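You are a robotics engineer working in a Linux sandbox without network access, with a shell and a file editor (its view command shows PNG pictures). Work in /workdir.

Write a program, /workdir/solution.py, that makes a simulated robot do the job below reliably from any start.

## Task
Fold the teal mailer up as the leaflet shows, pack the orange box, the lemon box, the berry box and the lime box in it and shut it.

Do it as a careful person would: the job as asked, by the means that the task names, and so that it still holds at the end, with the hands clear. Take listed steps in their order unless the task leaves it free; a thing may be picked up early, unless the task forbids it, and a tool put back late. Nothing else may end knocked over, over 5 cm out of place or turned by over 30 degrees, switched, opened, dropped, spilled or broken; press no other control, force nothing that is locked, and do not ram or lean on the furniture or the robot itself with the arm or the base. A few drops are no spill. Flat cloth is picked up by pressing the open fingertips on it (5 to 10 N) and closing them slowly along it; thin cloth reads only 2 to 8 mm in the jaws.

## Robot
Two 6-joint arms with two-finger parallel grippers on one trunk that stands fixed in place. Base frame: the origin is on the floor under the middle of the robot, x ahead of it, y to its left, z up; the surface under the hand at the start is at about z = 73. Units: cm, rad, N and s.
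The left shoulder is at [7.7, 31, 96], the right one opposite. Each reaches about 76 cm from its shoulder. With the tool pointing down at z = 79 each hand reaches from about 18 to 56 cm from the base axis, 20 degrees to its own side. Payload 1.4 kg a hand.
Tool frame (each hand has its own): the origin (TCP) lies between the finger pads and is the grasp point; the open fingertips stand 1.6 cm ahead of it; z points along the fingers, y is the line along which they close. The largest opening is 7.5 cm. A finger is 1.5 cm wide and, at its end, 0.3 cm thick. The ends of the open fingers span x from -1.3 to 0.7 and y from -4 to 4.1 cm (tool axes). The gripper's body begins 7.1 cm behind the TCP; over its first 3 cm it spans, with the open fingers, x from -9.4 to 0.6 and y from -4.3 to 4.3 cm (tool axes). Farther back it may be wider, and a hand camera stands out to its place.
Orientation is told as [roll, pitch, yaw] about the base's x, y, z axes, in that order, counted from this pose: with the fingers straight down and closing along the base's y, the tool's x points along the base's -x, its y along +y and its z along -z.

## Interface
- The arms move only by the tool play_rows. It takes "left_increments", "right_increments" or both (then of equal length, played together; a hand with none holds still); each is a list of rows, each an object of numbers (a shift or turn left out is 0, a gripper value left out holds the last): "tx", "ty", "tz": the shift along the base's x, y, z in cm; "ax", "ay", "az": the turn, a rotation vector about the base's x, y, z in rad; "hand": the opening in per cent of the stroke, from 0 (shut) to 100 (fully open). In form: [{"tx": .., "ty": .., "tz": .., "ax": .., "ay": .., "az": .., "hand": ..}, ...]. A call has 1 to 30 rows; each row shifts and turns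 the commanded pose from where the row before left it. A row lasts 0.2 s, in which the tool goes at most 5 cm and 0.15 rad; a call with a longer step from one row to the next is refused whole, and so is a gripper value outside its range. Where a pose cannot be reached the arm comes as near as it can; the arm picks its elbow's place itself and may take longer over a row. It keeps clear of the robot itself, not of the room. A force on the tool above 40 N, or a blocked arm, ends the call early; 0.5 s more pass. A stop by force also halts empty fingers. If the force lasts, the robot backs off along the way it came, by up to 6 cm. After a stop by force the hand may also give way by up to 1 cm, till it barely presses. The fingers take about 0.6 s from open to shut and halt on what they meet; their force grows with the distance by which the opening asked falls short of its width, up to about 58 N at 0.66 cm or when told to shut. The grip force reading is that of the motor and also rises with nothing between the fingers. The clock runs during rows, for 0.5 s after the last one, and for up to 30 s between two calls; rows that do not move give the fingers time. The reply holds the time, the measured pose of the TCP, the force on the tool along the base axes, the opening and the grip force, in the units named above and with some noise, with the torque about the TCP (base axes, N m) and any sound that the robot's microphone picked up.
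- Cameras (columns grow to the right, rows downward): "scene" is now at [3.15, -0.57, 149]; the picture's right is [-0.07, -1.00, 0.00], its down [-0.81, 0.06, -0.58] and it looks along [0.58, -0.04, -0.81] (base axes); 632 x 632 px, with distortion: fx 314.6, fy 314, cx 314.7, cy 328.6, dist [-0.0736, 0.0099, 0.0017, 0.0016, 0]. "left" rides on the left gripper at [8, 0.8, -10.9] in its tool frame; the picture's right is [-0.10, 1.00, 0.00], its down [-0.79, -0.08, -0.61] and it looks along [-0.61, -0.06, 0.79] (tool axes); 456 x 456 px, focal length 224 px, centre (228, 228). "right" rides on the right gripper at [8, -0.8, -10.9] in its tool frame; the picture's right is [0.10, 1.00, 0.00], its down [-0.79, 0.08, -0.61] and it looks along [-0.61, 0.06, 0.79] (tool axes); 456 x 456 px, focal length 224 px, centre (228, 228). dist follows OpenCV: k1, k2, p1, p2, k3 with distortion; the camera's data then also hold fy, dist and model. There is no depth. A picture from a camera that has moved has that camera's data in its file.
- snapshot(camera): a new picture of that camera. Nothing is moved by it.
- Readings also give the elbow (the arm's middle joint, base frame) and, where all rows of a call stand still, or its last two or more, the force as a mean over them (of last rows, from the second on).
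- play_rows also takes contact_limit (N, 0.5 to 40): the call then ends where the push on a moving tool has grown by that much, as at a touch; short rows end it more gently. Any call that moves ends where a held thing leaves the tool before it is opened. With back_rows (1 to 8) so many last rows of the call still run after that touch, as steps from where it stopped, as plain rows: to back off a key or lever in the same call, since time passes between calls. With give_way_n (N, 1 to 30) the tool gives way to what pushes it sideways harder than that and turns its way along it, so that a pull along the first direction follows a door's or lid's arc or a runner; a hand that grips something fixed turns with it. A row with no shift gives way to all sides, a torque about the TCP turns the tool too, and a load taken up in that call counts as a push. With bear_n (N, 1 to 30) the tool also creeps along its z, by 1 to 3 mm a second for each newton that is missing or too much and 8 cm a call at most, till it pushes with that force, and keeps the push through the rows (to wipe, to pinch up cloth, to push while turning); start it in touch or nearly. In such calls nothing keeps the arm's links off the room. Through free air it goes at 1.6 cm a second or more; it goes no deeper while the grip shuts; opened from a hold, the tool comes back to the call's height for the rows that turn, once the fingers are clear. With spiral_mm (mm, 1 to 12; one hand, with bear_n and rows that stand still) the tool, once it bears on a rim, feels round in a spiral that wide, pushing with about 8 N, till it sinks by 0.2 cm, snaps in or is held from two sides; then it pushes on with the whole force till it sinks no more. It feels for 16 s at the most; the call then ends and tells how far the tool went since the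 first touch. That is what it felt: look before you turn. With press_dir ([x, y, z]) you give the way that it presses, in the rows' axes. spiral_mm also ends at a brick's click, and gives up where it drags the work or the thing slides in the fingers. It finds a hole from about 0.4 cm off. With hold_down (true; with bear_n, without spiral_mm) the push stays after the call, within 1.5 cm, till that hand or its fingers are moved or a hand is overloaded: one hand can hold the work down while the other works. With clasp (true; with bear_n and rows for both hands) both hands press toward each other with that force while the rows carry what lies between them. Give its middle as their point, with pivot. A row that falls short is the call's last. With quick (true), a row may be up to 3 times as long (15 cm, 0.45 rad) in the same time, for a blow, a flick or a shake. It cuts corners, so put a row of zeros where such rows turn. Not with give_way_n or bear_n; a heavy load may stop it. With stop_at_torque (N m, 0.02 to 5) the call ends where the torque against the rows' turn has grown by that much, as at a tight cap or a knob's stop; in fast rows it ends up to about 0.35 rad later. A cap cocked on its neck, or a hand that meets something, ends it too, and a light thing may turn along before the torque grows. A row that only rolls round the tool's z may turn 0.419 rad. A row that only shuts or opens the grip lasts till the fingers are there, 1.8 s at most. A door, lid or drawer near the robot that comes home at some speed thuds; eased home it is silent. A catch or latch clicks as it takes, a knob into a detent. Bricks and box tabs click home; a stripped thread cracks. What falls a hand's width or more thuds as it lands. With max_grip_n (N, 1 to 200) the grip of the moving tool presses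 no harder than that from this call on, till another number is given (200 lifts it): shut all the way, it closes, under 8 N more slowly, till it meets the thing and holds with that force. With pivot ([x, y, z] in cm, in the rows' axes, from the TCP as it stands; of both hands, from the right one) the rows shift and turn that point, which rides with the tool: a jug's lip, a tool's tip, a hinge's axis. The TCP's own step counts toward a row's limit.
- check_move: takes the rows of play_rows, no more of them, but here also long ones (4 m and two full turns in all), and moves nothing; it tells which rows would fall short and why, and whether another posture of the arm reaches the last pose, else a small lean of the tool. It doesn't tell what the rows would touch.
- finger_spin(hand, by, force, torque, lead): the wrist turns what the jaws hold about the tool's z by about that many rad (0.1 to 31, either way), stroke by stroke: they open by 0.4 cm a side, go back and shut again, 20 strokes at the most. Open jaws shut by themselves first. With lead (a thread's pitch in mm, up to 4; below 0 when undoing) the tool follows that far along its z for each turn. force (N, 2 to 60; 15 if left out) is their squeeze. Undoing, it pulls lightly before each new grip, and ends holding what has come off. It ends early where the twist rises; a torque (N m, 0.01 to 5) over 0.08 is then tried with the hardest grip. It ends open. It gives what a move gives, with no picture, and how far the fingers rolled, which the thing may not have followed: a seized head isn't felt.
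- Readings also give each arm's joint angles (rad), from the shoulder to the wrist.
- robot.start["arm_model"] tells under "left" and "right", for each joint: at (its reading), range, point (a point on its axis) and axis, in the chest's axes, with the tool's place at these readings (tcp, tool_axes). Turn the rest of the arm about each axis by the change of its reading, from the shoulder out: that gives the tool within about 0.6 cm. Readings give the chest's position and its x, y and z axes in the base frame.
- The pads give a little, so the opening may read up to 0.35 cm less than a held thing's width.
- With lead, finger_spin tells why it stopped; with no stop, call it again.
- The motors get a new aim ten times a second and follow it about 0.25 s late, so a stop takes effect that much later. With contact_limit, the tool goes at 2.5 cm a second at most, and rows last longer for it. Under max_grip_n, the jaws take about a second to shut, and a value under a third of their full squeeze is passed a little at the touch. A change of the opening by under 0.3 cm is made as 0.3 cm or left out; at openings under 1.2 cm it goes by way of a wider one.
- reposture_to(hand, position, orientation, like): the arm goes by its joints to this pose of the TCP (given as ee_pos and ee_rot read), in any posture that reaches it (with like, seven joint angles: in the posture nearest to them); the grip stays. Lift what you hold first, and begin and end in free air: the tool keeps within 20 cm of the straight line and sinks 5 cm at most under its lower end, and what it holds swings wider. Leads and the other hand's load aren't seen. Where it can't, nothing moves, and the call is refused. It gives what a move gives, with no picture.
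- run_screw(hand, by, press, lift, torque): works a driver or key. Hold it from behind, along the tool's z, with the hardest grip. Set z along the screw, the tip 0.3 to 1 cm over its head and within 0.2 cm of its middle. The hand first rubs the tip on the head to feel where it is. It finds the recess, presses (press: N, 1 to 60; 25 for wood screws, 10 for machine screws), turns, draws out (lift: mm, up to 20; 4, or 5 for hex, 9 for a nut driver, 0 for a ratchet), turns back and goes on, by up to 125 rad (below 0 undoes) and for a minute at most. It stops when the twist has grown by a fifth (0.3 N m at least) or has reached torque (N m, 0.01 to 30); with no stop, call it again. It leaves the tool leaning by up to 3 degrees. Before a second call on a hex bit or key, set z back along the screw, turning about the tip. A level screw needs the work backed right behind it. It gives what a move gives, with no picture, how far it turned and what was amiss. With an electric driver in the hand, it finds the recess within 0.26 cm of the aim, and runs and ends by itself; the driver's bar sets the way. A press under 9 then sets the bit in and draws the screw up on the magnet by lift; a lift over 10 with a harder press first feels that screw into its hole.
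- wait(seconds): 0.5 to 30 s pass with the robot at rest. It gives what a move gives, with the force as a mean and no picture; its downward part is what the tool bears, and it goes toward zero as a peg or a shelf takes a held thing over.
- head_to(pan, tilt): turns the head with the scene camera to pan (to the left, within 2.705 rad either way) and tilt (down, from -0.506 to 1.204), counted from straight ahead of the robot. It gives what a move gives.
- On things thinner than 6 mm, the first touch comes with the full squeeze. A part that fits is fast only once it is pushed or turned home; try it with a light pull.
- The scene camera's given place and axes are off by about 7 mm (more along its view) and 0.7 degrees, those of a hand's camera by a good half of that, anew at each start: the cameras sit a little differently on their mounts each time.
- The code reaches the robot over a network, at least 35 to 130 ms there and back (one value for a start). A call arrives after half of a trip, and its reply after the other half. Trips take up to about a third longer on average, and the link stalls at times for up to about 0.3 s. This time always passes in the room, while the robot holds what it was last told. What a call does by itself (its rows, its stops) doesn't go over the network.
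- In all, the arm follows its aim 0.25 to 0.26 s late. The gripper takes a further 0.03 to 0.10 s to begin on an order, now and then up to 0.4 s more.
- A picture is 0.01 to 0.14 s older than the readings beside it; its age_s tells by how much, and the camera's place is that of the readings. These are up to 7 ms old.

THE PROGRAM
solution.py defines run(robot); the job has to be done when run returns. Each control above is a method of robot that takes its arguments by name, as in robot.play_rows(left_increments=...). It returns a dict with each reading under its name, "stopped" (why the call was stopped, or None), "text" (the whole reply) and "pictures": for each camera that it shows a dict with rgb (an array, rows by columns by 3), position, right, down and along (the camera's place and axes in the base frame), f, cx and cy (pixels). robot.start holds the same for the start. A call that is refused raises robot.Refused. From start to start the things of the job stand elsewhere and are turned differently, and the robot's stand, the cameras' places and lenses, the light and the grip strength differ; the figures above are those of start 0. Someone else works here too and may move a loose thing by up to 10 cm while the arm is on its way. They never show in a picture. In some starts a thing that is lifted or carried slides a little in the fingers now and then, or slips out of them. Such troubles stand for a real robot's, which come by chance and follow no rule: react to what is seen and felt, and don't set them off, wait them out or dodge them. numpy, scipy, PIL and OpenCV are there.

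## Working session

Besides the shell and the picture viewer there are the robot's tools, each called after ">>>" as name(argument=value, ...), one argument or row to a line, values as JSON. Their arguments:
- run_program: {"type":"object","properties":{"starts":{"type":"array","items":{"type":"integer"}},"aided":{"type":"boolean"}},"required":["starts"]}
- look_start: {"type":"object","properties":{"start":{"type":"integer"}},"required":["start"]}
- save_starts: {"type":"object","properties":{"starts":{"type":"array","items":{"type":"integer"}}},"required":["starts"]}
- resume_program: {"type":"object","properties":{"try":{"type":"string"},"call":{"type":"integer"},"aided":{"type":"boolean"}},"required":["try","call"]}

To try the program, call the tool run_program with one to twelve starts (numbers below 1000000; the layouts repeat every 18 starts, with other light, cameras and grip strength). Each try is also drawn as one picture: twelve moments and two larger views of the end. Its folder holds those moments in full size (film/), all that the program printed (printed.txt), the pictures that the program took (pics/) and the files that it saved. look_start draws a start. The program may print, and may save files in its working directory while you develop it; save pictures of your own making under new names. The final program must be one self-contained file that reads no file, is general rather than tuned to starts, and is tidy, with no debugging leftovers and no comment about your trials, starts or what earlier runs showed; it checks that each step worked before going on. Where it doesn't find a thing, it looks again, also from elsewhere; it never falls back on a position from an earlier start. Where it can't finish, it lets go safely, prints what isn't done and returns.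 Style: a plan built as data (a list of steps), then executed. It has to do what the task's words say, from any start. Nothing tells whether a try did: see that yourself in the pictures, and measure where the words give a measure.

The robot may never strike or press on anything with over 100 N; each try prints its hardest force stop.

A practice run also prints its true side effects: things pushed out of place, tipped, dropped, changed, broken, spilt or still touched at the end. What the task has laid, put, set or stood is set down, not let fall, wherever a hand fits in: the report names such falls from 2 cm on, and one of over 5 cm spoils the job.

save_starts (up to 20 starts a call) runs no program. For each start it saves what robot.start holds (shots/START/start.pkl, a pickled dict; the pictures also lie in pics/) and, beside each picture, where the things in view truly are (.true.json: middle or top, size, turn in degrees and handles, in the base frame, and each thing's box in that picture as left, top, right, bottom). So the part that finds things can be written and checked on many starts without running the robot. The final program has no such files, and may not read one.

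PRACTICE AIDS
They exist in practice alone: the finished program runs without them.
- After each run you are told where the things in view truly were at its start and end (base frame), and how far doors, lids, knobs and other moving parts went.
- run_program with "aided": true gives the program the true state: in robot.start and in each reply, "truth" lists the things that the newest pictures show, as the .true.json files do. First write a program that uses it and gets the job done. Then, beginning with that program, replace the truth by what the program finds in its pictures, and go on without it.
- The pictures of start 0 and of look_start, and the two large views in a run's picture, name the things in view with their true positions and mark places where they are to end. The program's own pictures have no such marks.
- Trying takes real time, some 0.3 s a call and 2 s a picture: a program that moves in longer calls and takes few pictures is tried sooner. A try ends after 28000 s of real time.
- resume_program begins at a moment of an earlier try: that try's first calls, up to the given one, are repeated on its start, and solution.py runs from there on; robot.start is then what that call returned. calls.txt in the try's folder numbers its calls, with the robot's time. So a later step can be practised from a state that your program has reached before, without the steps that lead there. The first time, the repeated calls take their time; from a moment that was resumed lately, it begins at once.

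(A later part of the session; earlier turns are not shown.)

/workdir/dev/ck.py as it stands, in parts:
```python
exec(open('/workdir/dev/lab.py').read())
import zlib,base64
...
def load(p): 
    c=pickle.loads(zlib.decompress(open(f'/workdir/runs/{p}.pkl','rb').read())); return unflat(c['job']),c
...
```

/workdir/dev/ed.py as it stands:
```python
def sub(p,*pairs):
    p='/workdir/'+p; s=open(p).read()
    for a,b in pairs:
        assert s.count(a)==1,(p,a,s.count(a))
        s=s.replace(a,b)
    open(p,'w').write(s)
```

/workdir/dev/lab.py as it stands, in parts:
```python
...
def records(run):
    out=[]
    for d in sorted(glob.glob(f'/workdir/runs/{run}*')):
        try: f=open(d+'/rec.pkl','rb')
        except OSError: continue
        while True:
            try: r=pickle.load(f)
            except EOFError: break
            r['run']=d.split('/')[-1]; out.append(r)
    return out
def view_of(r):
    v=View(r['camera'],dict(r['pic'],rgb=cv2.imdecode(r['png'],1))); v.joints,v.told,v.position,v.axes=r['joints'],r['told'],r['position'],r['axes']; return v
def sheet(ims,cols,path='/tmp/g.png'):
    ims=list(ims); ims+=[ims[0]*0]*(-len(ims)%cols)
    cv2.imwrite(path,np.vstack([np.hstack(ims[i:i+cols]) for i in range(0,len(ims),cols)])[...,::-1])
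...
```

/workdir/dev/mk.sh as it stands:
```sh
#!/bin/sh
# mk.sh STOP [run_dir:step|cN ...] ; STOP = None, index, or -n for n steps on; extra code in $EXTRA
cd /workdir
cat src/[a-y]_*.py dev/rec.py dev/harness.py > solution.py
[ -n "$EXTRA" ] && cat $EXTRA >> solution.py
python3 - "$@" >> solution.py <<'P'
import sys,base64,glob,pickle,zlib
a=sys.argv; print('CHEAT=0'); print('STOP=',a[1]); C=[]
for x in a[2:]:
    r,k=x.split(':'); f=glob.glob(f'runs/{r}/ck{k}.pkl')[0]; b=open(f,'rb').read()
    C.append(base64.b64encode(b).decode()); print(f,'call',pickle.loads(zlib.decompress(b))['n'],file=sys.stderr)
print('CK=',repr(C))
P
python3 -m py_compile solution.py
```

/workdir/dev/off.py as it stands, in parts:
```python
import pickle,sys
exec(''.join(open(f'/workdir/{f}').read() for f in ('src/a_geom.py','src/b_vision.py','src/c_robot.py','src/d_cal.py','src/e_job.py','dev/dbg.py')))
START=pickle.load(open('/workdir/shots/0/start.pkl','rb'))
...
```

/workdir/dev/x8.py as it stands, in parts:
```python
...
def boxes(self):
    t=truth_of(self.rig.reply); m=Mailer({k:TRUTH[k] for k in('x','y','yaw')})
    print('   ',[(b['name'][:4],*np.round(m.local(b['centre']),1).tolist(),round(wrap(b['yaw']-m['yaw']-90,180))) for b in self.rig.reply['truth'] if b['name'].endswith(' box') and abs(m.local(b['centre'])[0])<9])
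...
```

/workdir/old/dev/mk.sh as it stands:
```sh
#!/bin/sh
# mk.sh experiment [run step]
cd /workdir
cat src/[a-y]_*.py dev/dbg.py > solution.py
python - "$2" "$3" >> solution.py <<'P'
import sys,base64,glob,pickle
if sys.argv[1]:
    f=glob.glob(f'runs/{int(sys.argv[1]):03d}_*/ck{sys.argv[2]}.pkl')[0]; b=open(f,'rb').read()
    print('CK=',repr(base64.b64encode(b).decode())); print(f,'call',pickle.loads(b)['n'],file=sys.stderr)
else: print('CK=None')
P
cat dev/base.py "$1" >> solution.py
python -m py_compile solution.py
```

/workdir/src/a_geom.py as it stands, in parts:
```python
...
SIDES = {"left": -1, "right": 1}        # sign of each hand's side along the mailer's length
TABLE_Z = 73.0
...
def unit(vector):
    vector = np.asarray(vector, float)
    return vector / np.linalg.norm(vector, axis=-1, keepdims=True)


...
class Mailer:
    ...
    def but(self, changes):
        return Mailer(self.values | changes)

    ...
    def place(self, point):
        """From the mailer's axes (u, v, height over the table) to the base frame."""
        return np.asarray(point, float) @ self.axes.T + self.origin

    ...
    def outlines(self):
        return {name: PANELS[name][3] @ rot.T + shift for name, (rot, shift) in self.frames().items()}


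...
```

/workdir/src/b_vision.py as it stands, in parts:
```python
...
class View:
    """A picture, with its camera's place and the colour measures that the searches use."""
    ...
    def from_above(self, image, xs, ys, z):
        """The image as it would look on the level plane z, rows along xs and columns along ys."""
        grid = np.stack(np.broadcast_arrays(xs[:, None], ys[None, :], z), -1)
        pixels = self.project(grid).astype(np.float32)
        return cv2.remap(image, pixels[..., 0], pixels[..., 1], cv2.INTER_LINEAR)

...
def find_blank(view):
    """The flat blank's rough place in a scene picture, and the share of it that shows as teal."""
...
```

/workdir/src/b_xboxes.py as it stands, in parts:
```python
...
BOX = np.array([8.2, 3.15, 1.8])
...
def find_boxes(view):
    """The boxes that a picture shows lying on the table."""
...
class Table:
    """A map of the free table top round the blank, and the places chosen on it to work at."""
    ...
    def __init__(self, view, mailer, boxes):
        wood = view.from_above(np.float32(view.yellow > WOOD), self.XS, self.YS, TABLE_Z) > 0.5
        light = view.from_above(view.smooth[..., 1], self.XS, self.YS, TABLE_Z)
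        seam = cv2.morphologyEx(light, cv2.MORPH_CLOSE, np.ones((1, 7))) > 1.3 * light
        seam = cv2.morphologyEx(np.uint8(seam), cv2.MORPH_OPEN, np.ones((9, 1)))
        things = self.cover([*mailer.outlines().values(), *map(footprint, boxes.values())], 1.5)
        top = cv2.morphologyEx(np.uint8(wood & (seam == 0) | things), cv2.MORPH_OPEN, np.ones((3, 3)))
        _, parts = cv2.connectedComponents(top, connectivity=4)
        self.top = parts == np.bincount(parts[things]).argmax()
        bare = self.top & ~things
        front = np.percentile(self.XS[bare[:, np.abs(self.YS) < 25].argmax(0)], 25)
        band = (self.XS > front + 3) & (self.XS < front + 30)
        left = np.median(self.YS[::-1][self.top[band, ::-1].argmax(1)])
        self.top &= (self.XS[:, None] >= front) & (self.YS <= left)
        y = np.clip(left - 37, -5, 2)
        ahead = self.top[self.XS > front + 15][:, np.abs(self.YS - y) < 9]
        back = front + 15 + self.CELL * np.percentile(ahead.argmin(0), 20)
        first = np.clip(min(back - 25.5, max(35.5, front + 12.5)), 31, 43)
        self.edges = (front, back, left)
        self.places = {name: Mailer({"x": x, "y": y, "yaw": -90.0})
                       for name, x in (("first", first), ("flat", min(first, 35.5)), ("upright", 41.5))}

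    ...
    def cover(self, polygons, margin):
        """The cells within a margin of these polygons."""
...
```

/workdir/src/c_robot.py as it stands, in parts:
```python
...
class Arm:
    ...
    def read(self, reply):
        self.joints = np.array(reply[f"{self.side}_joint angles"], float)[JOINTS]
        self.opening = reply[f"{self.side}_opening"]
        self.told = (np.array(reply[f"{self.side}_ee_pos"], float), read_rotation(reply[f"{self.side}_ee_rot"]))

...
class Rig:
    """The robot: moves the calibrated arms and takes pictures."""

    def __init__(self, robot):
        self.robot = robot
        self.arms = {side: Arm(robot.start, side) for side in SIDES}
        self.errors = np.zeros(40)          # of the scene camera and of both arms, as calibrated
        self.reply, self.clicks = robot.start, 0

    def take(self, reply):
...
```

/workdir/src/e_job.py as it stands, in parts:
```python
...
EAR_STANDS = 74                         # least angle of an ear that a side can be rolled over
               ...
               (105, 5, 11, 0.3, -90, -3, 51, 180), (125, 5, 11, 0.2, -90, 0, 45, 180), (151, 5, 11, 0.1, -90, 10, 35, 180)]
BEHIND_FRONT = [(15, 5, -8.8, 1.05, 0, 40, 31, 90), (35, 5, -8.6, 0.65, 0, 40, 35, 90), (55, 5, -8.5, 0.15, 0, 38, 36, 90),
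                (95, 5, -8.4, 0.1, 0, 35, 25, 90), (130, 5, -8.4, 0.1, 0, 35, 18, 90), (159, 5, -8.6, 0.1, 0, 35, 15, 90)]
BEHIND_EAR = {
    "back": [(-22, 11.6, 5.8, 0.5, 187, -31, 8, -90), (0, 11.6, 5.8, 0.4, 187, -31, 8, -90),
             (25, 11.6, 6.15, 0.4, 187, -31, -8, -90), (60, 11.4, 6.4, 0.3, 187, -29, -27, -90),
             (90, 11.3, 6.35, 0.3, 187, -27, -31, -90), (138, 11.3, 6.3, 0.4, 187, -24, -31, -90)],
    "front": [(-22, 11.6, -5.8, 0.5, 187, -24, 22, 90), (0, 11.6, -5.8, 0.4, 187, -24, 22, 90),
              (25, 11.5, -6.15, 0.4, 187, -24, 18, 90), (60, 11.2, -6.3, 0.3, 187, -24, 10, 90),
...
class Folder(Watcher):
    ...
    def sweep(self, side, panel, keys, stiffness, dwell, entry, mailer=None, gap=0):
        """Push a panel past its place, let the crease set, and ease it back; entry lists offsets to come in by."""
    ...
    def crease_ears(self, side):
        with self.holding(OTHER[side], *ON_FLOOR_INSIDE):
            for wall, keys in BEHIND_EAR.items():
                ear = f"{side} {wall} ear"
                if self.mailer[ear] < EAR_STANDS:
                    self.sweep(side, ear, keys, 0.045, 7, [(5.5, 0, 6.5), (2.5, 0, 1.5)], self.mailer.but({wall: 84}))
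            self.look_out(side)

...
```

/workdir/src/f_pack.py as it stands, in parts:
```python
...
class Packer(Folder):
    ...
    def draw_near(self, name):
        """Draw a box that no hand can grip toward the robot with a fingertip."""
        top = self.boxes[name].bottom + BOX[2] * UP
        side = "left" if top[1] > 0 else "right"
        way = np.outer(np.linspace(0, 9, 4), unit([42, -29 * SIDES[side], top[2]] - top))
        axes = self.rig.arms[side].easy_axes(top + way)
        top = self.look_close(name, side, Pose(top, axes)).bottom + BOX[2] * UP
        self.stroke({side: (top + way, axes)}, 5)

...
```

View /tmp/g.png

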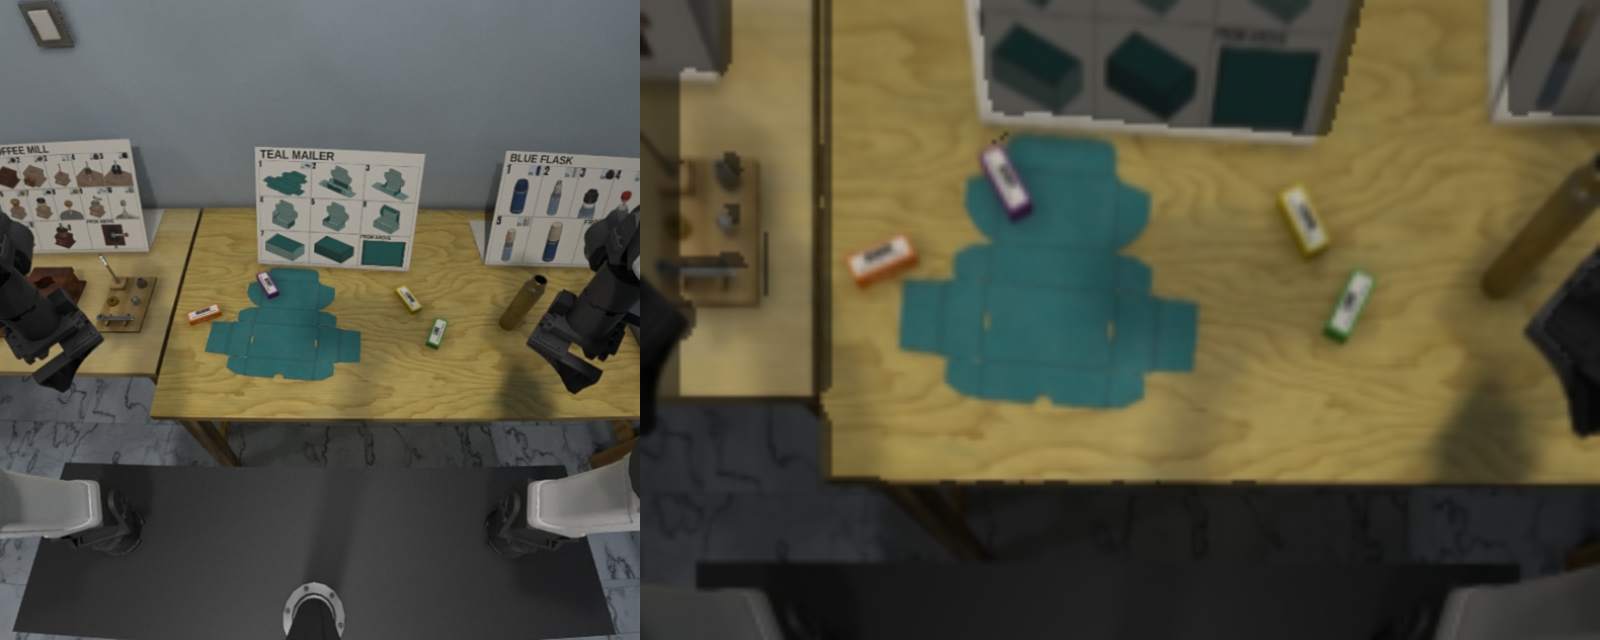

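```bash
cd /workdir; cat > /tmp/e.py <<'E'
exec(open('/workdir/dev/ed.py').read())
sub('/workdir/src/b_xboxes.py',
("""        seam = cv2.morphologyEx(light, cv2.MORPH_CLOSE, np.ones((1, 7))) > 1.3 * light
        seam = cv2.morphologyEx(np.uint8(seam), cv2.MORPH_OPEN, np.ones((9, 1)))
        things = self.cover([*mailer.outlines().values(), *map(footprint, boxes.values())], 1.5)
        top = cv2.morphologyEx(np.uint8(wood & (seam == 0) | things), cv2.MORPH_OPEN, np.ones((3, 3)))
""","""        things = self.cover([*mailer.outlines().values(), *map(footprint, boxes.values())], 1.5)
        seam = np.uint8((cv2.morphologyEx(light, cv2.MORPH_CLOSE, np.ones((1, 7))) > 1.3 * light) & ~things)
        seam = cv2.dilate(cv2.morphologyEx(seam, cv2.MORPH_OPEN, np.ones((9, 1))), np.ones((15, 1)))
        top = cv2.morphologyEx(np.uint8((wood | things) & (seam == 0)), cv2.MORPH_OPEN, np.ones((3, 3)))
"""))
E
python3 /tmp/e.py; cat > dev/tab.py <<'E'
exec(open('/workdir/dev/lab.py').read())
ims=[]
def first(d):
    with open(d+'/rec.pkl','rb') as f: return pickle.load(f)
seen={}
for d in sorted(glob.glob('/workdir/runs/*')):
    try: r=first(d)
    except Exception: continue
    if r['n']<6 and r['camera']=='scene': seen[int(d.split('start')[1])]=r
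for s,r in sorted(seen.items(),key=lambda k:(k[0]%18,k[0])):
    v=view_of(r); m,_=find_blank(v); B=find_boxes(v); T=Table(v,m,B)
    print(s,s%18,np.round(T.edges,1),len(B),end=' | ')
    top=np.dstack([v.from_above(v.smooth[...,k],T.XS,T.YS,TABLE_Z) for k in range(3)]); top[~T.top]*=0.4
    ims.append(np.ascontiguousarray(top[::-1,::-1]).astype(np.uint8)); cv2.putText(ims[-1],str(s),(5,150),0,0.6,(255,255,255),2)
sheet(ims,6)
E
python3 dev/tab.py
```

```text
0 0 [20. 65. 36.] 4 | 1 1 [29.  72.5 37.5] 4 | 19 1 [29.  73.  55.5] 4 | 2 2 [25.5 67.5 47. ] 4 | 20 2 [23. 65. 46.] 4 | 3 3 [28.5 71.5 40. ] 4 | 21 3 [29.5 73.5 42.5] 4 | 4 4 [30.5 79.5 43. ] 4 | 22 4 [29.5 77.5 41. ] 4 | 5 5 [23.5 70.5 38.5] 4 | 23 5 [24.5 71.5 41.5] 4 | 6 6 [19. 60. 37.] 4 | 24 6 [19.5 59.  36. ] 4 | 25 7 [18.5 63.5 30. ] 4 | 26 8 [20.  65.5 41.5] 4 | 10 10 [23.5 69.  31.5] 4 | 11 11 [19.  56.  26.5] 4 | 12 12 [18.5 60.  36. ] 4 | 13 13 [18.  54.5 42.5] 4 | 15 15 [23.5 68.5 40.5] 4 | Traceback (most recent call last):
  File "/tmp/e.py", line 2, in <module>
    sub('/workdir/src/b_xboxes.py',
    ~~~^^^^^^^^^^^^^^^^^^^^^^^^^^^^
    ("""        seam = cv2.morphologyEx(light, cv2.MORPH_CLOSE, np.ones((1, 7))) > 1.3 * light
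    ^^^^^^^^^^^^^^^^^^^^^^^^^^^^^^^^^^^^^^^^^^^^^^^^^^^^^^^^^^^^^^^^^^^^^^^^^^^^^^^^^^^^^^^^^^
    ...<6 lines>...
            top = cv2.morphologyEx(np.uint8((wood | things) & (seam == 0)), cv2.MORPH_OPEN, np.ones((3, 3)))
            ^^^^^^^^^^^^^^^^^^^^^^^^^^^^^^^^^^^^^^^^^^^^^^^^^^^^^^^^^^^^^^^^^^^^^^^^^^^^^^^^^^^^^^^^^^^^^^^^
    """))
    ^^^^^
  File "<string>", line 2, in sub
FileNotFoundError: [Errno 2] No such file or directory: '/workdir//workdir/src/b_xboxes.py'
```

View /tmp/g.png

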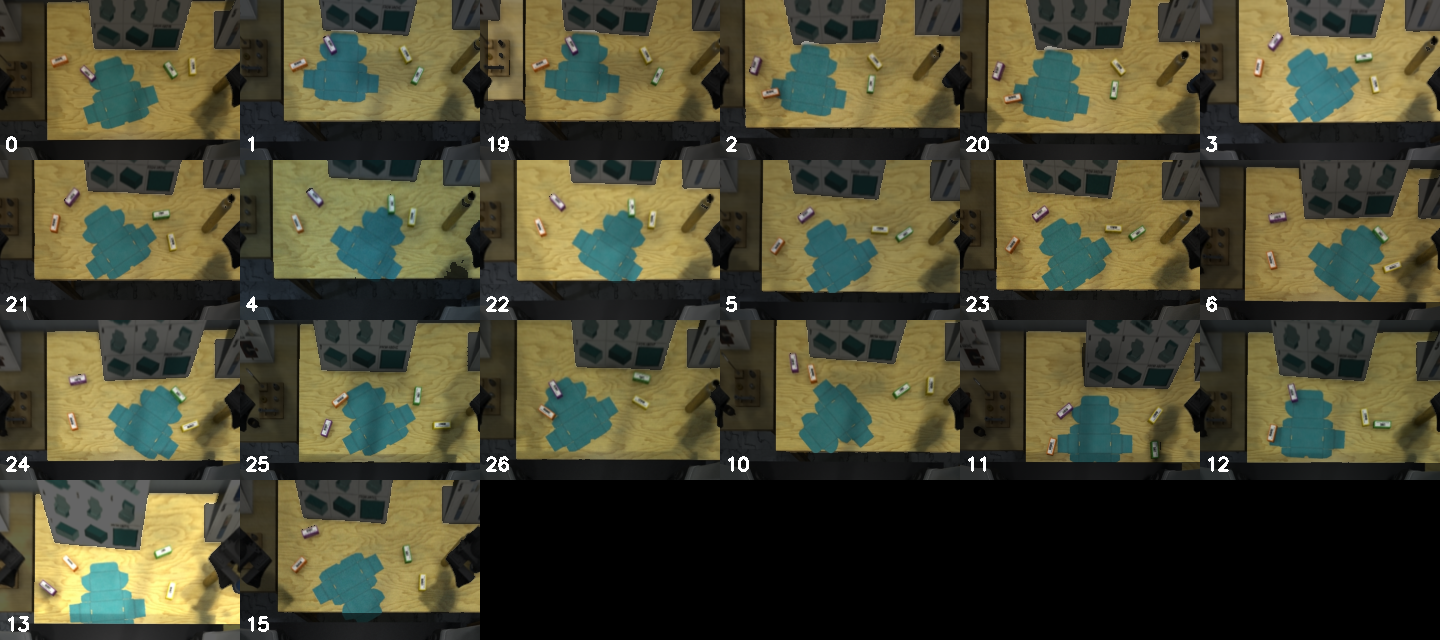

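```bash
cd /workdir; sed -i "s#'/workdir/src/b_xboxes.py'#'src/b_xboxes.py'#" /tmp/e.py; python3 /tmp/e.py; python3 dev/tab.py
```

```text
0 0 [20. 65. 36.] 4 | 1 1 [29.  72.5 37.5] 4 | 19 1 [29.  72.5 36.5] 4 | 2 2 [25.5 67.5 47. ] 4 | 20 2 [23.  65.  45.5] 4 | 3 3 [28.5 71.5 40. ] 4 | 21 3 [29.5 73.5 42. ] 4 | 4 4 [30.5 79.5 43. ] 4 | 22 4 [29.5 77.5 41. ] 4 | 5 5 [23.5 70.5 38.5] 4 | 23 5 [24.5 71.5 41. ] 4 | 6 6 [19. 60. 37.] 4 | 24 6 [19.5 59.  36. ] 4 | 25 7 [18.5 63.5 30. ] 4 | 26 8 [20.  65.5 41.5] 4 | 10 10 [23.5 69.  31.5] 4 | 11 11 [19.  56.  26.5] 4 | 12 12 [18.5 60.  36. ] 4 | 13 13 [18.  54.5 42.5] 4 | 15 15 [23.5 68.5 40.5] 4 | 
```

>>> save_starts(
  starts=[1008,1009,1010,1011,1012,1013,1014,1015,1016,1017,1018,1019,1020,1021,1022,1023,1024,1025],
)

```text
shots/1008: start.pkl, pics/000_scene.true.json, pics/000_right.true.json, pics/000_left.true.json
shots/1009: start.pkl, pics/000_scene.true.json, pics/000_right.true.json, pics/000_left.true.json
shots/1010: start.pkl, pics/000_scene.true.json, pics/000_right.true.json, pics/000_left.true.json
shots/1011: start.pkl, pics/000_scene.true.json, pics/000_right.true.json, pics/000_left.true.json
shots/1012: start.pkl, pics/000_scene.true.json, pics/000_right.true.json, pics/000_left.true.json
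shots/1013: start.pkl, pics/000_scene.true.json, pics/000_right.true.json, pics/000_left.true.json
shots/1014: start.pkl, pics/000_scene.true.json, pics/000_right.true.json, pics/000_left.true.json
shots/1015: start.pkl, pics/000_scene.true.json, pics/000_right.true.json, pics/000_left.true.json
shots/1016: start.pkl, pics/000_scene.true.json, pics/000_right.true.json, pics/000_left.true.json
shots/1017: start.pkl, pics/000_scene.true.json, pics/000_right.true.json, pics/000_left.true.json
shots/1018: start.pkl, pics/000_scene.true.json, pics/000_right.true.json, pics/000_left.true.json
shots/1019: start.pkl, pics/000_scene.true.json, pics/000_right.true.json, pics/000_left.true.json
shots/1020: start.pkl, pics/000_scene.true.json, pics/000_right.true.json, pics/000_left.true.json
shots/1021: start.pkl, pics/000_scene.true.json, pics/000_right.true.json, pics/000_left.true.json
shots/1022: start.pkl, pics/000_scene.true.json, pics/000_right.true.json, pics/000_left.true.json
shots/1023: start.pkl, pics/000_scene.true.json, pics/000_right.true.json, pics/000_left.true.json
shots/1024: start.pkl, pics/000_scene.true.json, pics/000_right.true.json, pics/000_left.true.json
shots/1025: start.pkl, pics/000_scene.true.json, pics/000_right.true.json, pics/000_left.true.json
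```

```bash
cd /workdir; cat > dev/tab2.py <<'E'
exec(open('/workdir/dev/lab.py').read())
ims=[]
for s in sorted(map(int,[d.split('/')[-1] for d in glob.glob('/workdir/shots/*')]),key=lambda s:(s%18,s)):
    st=pickle.load(open(f'/workdir/shots/{s}/start.pkl','rb')); v=View('scene',st['pictures']['scene'])
    tr=json.load(open(f'/workdir/shots/{s}/pics/000_scene.true.json')); tr=tr if isinstance(tr,list) else tr['things']
    m,sh=find_blank(v); B=find_boxes(v); T=Table(v,m,B); TB={t['name'][:-4]:t for t in tr if t['name'].endswith(' box')}
    bad=[k for k in B if k not in TB or np.linalg.norm(B[k].bottom[:2]-TB[k]['centre'][:2])>2.5]
    print(s,np.round(T.edges).astype(int),'%.2f'%sh,f'{len(B)}/{len(TB)}',*bad,end=' | ')
    top=np.dstack([v.from_above(v.smooth[...,k],T.XS,T.YS,TABLE_Z) for k in range(3)]); top[~T.top]*=0.4
    ims.append(np.ascontiguousarray(top[::-1,::-1]).astype(np.uint8)); cv2.putText(ims[-1],str(s),(5,150),0,0.6,(255,255,255),2)
sheet(ims,6)
E
python3 dev/tab2.py
```

```text
0 [20 64 36] 0.82 4/4 | 1008 [20 65 36] 0.91 1/4 | 1 [30 73 38] 0.69 3/4 | 1009 [29 54 30] 0.79 2/4 | 2 [26 46 47] 0.84 3/4 | 1010 [25 45 46] 0.82 4/4 | 3 [28 72 40] 0.72 0/4 | 1011 [28 70 42] 0.89 4/4 | 4 [30 80 43] 0.85 2/3 orange berry | 1012 [29 77 40] 0.71 2/3 | 5 [24 70 38] 0.77 3/4 | 1013 [24 70 42] 0.92 3/4 | 6 [20 48 37] 0.92 3/4 | 1014 [17 44 36] 0.83 4/4 berry | 7 [20 59 30] 0.60 3/4 | 1015 [20 64 32] 0.89 4/4 | 8 [19 50 42] 0.76 3/4 | 1016 [18 63 40] 0.69 4/4 berry | 9 [22 62 37] 0.90 4/4 lime | 1017 [21 61 36] 0.89 3/4 | 10 [24 69 32] 0.92 4/4 | 1018 [26 70 32] 0.87 3/4 | 11 [20 50 26] 0.86 3/4 | 1019 [14 51 26] 0.77 3/4 | 12 [19 60 36] 0.85 3/4 | 1020 [19 60 36] 0.87 4/4 | 13 [18 46 42] 0.80 4/4 | 1021 [20 56 40] 0.81 3/4 | 14 [18 46 41] 0.87 4/4 | 1022 [18 66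 42] 0.91 3/4 | 15 [24 68 40] 0.85 2/4 | 1023 [24 55 44] 0.91 3/4 orange | 16 [19 63 30] 0.88 3/4 | 1024 [20 64 30] 0.91 4/4 | 17 [20 65 32] 0.89 4/4 | 1025 [20 66 32] 0.86 4/4 | 
```

View /tmp/g.png

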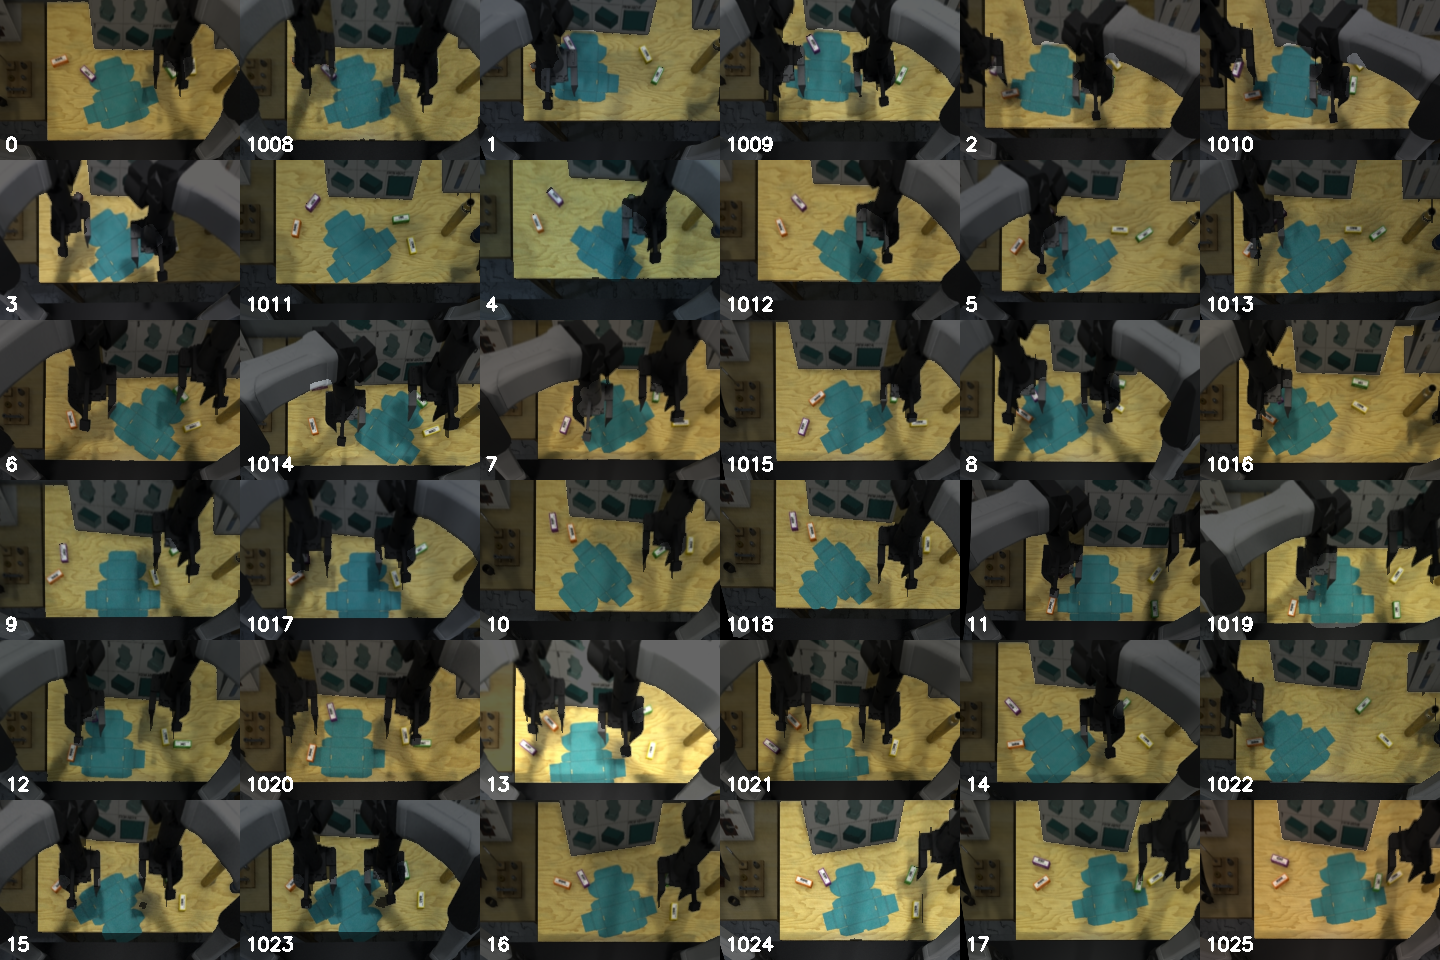

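```bash
cd /workdir; cat > /tmp/e.py <<'E'
exec(open('/workdir/dev/ed.py').read())
sub('src/e_job.py',
("""            for wall, keys in BEHIND_EAR.items():
                ear = f"{side} {wall} ear"
                if self.mailer[ear] < EAR_STANDS:
                    self.sweep(side, ear, keys, 0.045, 7, [(5.5, 0, 6.5), (2.5, 0, 1.5)], self.mailer.but({wall: 84}))
""","""            for wall, out in (("back", 0.6), ("front", -1.0)):
                ear, entry = f"{side} {wall} ear", [(5.5, out, 6.5), (2.5, out, 1.5), (0, 0.7 * out, 0.2)]
                if self.mailer[ear] < EAR_STANDS:
                    self.sweep(side, ear, BEHIND_EAR[wall], 0.045, 7, entry, self.mailer.but({wall: 84}))
"""),
("""(35, 5, -8.6, 0.65, 0, 40, 35, 90), (55, 5, -8.5, 0.15, 0, 38, 36, 90),
                (95, 5, -8.4, 0.1, 0, 35, 25, 90), (130, 5, -8.4, 0.1, 0, 35, 18, 90)""",
"""(35, 5, -8.9, 0.65, 0, 40, 35, 90), (55, 5, -8.9, 0.15, 0, 38, 36, 90),
                (95, 5, -8.9, 0.1, 0, 35, 25, 90), (130, 5, -8.6, 0.1, 0, 35, 18, 90)"""))
sub('src/f_pack.py',
("""        way = np.outer(np.linspace(0, 9, 4), unit([42, -29 * SIDES[side], top[2]] - top))
""","""        shift = self.table.places["upright"].place([26 * SIDES[side], 1, BOX[2]]) - top
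        way = np.outer(np.linspace(0, np.clip(np.linalg.norm(shift), 3, 9), 4), unit(shift))
"""))
E
python3 /tmp/e.py; python3 dev/dry.py "35.5,0 31,-5 43,2" crease_ears crease_front; grep -n -A3 -E "crease_front|crease_ears" runs/129_start21/log.txt | cut -c1-200 | head -40; sh dev/mk.sh -3 129_start21:c241
```

```text
x0,y0 35.5 0.0 0 0
x0,y0 31.0 -5.0 0 0
   crease_ears left {'l.j5': 5.0}
x0,y0 43.0 2.0 0 0
41:[c241 t434] crease_front
42-     -> front=45 lbe=-1 x=43.1 y=1.4 yaw=-82 ERR 
43-[c262 t481] slide upright
44-     -> back=79 lbe=3 x=42.3 y=2.0 yaw=-88 ERR lfe+4
45:[c273 t497] crease_front
46-     -> front=92 lfe=9 lbe=1 ERR lfe+18 rfe+12
47-== 10 c295
48:[c295 t542] crease_ears right
49-     -> front=75 back=74 tuck=2 lfe=-8 lo=3 lr=-4 li=-2 rfe=-10 rbe=89 rw=23 ERR lr-4
50:[c321 t618] crease_ears right
51-     -> front=72 back=73 rfe=-10 rbe=89 ERR lr-4
52-[c341 t672] slide upright
53-     -> front=74 x=41.7 y=2.0 yaw=-90 ERR lr-4
54:[c354 t695] crease_ears right
55-     -> front=70 back=73 lbe=0 rfe=-9 rbe=91 ro=2 ERR lr-4
56:[c373 t748] crease_ears right
57-     -> front=72 back=73 tuck=1 rfe=-11 rbe=92 ri=-2 ERR lr-4 rbe+5
58-FAILED 10 could not fold the right ears inruns/129_start21/ckc241.pkl call 241
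```

```bash
cd /workdir; sh dev/mk.sh 12 129_start21:c241 129_start21:c295
```

```text
runs/129_start21/ckc241.pkl call 241
runs/129_start21/ckc295.pkl call 295
```

>>> resume_program(
  try="129_start21",
  call=241,
  aided=true,
)

```text
start 21: the program ran to its end; ended at 637 s after 80 calls; force stops 0; side effects: none; picture: runs/140_start21/film.png
truly, at the start (base frame, cm): teal mailer middle [43.3, -1.9, 73.1], turned -56.0 degrees; orange box middle [56.4, 30.5, 73.9], turned -11.0 degrees; teal mailer inside top [43.6, -1.7, 73.2], turned -56.0 degrees; lemon box middle [47.3, -26.7, 73.9], turned -168.0 degrees; berry box middle [69.2, 22.3, 73.9], turned 143.0 degrees; lime box middle [60.7, -21.5, 73.9], turned -82.0 degrees; teal mailer left inner wall middle [34.2, 11.5, 73.1], turned to -0.0 degrees (shut 90.0, open 0.0); teal mailer left wall top middle [35.7, 9.3, 73.1], turned to -0.0 degrees (shut 90.0, open 0.0); teal mailer left outer wall middle [37.2, 7.1, 73.1], turned to -0.0 degrees (shut 90.0, open 0.0); teal mailer left back ear middle [43.6, 10.6, 73.1], turned to 0.0 degrees (shut 90.0, open 0.0); teal mailer left front ear middle [31.6, 2.5, 73.1], turned to -0.0 degrees (shut 90.0, open 0.0); teal mailer left lid wing middle [50.4, 14.1, 73.1], turned to 0.0 degrees (shut 90.0, open 0.0); teal mailer back wall middle [49.4, 2.3, 73.1], turned to -0.0 degrees (shut 90.0, open 0.0); teal mailer front wall middle [37.2, -6.0, 73.1], turned to 0.0 degrees (shut 90.0, open 0.0); teal mailer lid middle [55.4, 6.3, 73.1], turned to -0.0 degrees (shut 90.0, open 0.0); flask cup middle [52.5, -60.0, 89.6], turned -90.0 degrees
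truly, at the end (base frame, cm): teal mailer middle [42.4, 1.7, 73.1], turned -86.0 degrees; orange box middle [56.4, 30.5, 73.9], turned -11.0 degrees; teal mailer inside top [42.8, 1.8, 73.2], turned -86.0 degrees; lemon box middle [47.3, -26.7, 73.9], turned -168.0 degrees; berry box middle [38.3, 30.9, 73.9], turned -180.0 degrees; lime box middle [49.6, -33.7, 73.9], turned 180.0 degrees; flask cup middle [52.5, -60.0, 89.6], turned -90.0 degrees; cracked liner middle [54.5, -44.0, 81.7], turned 90.0 degrees; flask casing middle [52.5, -60.0, 80.5], turned -90.0 degrees; teal mailer left inner wall middle [41.2, 17.9, 73.1], turned to 0.1 degrees (shut 90.0, open 0.0); mill crank middle [54.0, 55.3, 76.1], turned -90.0 degrees; ring burr middle [48.5, 63.5, 74.3], turned -120.0 degrees; teal mailer left wall top middle [41.4, 15.2, 73.1], turned to -0.1 degrees (shut 90.0, open 0.0); teal mailer left lid wing middle [49.3, 11.5, 82.7], turned to 0.1 degrees (shut 90.0, open 0.0); teal mailer right inner wall middle [43.5, -14.4, 73.1], turned to 0.1 degrees (shut 90.0, open 0.0); teal mailer left front ear middle [38.5, 9.5, 75.8], turned to 90.3 degrees (shut 90.0, open 0.0)
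truly, parts that move: teal mailer left inner wall turns from 90 (shut) to 0 (open) degrees: -0 at the start, -0 to 0.1 on the way, 0.1 at the end; teal mailer left wall top turns from 90 (shut) to 0 (open) degrees: -0 at the start, -0.1 to -0 on the way, -0.1 at the end; teal mailer left outer wall turns from 90 (shut) to 0 (open) degrees: -0 at the start, -0 to 0.5 on the way, 0 at the end; teal mailer left back ear turns from 90 (shut) to 0 (open) degrees: 0 at the start, -1.2 to 143 on the way, 84.3 at the end; teal mailer left front ear turns from 90 (shut) to 0 (open) degrees: -0 at the start, -23.3 to 152.8 on the way, 90.3 at the end; teal mailer left lid wing turns from 90 (shut) to 0 (open) degrees: 0 at the start, 0 to 0.1 on the way, 0.1 at the end; teal mailer back wall turns from 90 (shut) to 0 (open) degrees: -0 at the start, -0 to 79.8 on the way, 73.9 at the end; teal mailer front wall turns from 90 (shut) to 0 (open) degrees: 0 at the start, 0 to 147.2 on the way, 79.1 at the end
DONE 12
c 321 cpu 13 {}
```

>>> resume_program(
  try="129_start21",
  call=295,
  aided=true,
)

```text
start 21: the program ran to its end; ended at 702 s after 61 calls; force stops 0; side effects: none; picture: runs/141_start21/film.png
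truly, at the start (base frame, cm): teal mailer middle [43.3, -1.9, 73.1], turned -56.0 degrees; orange box middle [56.4, 30.5, 73.9], turned -11.0 degrees; teal mailer inside top [43.6, -1.7, 73.2], turned -56.0 degrees; lemon box middle [47.3, -26.7, 73.9], turned -168.0 degrees; berry box middle [69.2, 22.3, 73.9], turned 143.0 degrees; lime box middle [60.7, -21.5, 73.9], turned -82.0 degrees; teal mailer left inner wall middle [34.2, 11.5, 73.1], turned to -0.0 degrees (shut 90.0, open 0.0); teal mailer left wall top middle [35.7, 9.3, 73.1], turned to -0.0 degrees (shut 90.0, open 0.0); teal mailer left outer wall middle [37.2, 7.1, 73.1], turned to -0.0 degrees (shut 90.0, open 0.0); teal mailer left back ear middle [43.6, 10.6, 73.1], turned to 0.0 degrees (shut 90.0, open 0.0); teal mailer left front ear middle [31.6, 2.5, 73.1], turned to -0.0 degrees (shut 90.0, open 0.0); teal mailer left lid wing middle [50.4, 14.1, 73.1], turned to 0.0 degrees (shut 90.0, open 0.0); teal mailer back wall middle [49.4, 2.3, 73.1], turned to -0.0 degrees (shut 90.0, open 0.0); teal mailer front wall middle [37.2, -6.0, 73.1], turned to 0.0 degrees (shut 90.0, open 0.0); teal mailer lid middle [55.4, 6.3, 73.1], turned to -0.0 degrees (shut 90.0, open 0.0); flask cup middle [52.5, -60.0, 89.6], turned -90.0 degrees
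truly, at the end (base frame, cm): teal mailer middle [42.5, 2.0, 73.1], turned -87.0 degrees; orange box middle [56.4, 30.5, 73.9], turned -11.0 degrees; teal mailer inside top [42.9, 2.0, 73.2], turned -87.0 degrees; lemon box middle [47.3, -26.7, 73.9], turned -168.0 degrees; berry box middle [38.3, 30.9, 73.9], turned -180.0 degrees; lime box middle [49.6, -33.7, 73.9], turned 180.0 degrees; flask cup middle [52.5, -60.0, 89.6], turned -90.0 degrees; cracked liner middle [54.5, -44.0, 81.7], turned 90.0 degrees; flask casing middle [52.5, -60.0, 80.5], turned -90.0 degrees; teal mailer left inner wall middle [41.7, 18.2, 73.1], turned to 0.1 degrees (shut 90.0, open 0.0); mill crank middle [54.0, 55.3, 76.1], turned -90.0 degrees; ring burr middle [48.5, 63.5, 74.3], turned -120.0 degrees; teal mailer left wall top middle [41.9, 15.5, 73.1], turned to -0.1 degrees (shut 90.0, open 0.0); teal mailer right inner wall middle [43.2, -14.2, 73.1], turned to 0.0 degrees (shut 90.0, open 0.0); teal mailer left lid wing middle [49.6, 11.6, 82.7], turned to 0.1 degrees (shut 90.0, open 0.0); teal mailer left front ear middle [38.9, 9.9, 75.8], turned to 88.4 degrees (shut 90.0, open 0.0)
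truly, parts that move: teal mailer left inner wall turns from 90 (shut) to 0 (open) degrees: -0 at the start, -0 to 0.1 on the way, 0.1 at the end; teal mailer left wall top turns from 90 (shut) to 0 (open) degrees: -0 at the start, -0.1 to -0 on the way, -0.1 at the end; teal mailer left outer wall turns from 90 (shut) to 0 (open) degrees: -0 at the start, -0.1 to 0.4 on the way, 0 at the end; teal mailer left back ear turns from 90 (shut) to 0 (open) degrees: 0 at the start, -1.2 to 142.8 on the way, 84.2 at the end; teal mailer left front ear turns from 90 (shut) to 0 (open) degrees: -0 at the start, -20 to 149.7 on the way, 88.4 at the end; teal mailer left lid wing turns from 90 (shut) to 0 (open) degrees: 0 at the start, 0 to 0.1 on the way, 0.1 at the end; teal mailer back wall turns from 90 (shut) to 0 (open) degrees: -0 at the start, -0 to 81.3 on the way, 74.2 at the end; teal mailer front wall turns from 90 (shut) to 0 (open) degrees: 0 at the start, 0 to 146.1 on the way, 79.5 at the end
DONE 12
c 356 cpu 9 {}
```

```bash
cd /workdir; for d in runs/139* runs/140*; do echo $d; cut -c1-200 $d/log.txt; done
```

```text
runs/139*
runs/140_start21
== 9 c242
[c242 t435] crease_front
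     -> front=88 back=81 lfe=-10 lw=-2 rfe=-4 rw=22 x=42.3 y=1.5 yaw=-86 ERR rfe+7
== 10 c264
[c264 t476] crease_ears right
     -> front=80 back=74 lbe=-1 rfe=89 rbe=88 ERR 
== 11 c293
[c293 t553] crease_ears left
     -> front=80 back=74 tuck=2 lfe=90 lbe=85 lw=0 rfe=91 rw=22 ERR rfe+4cut: 'runs/139*/log.txt': No such file or directory
```

```bash
cd /workdir; sh dev/mk.sh None
```

```text
(no output)
```

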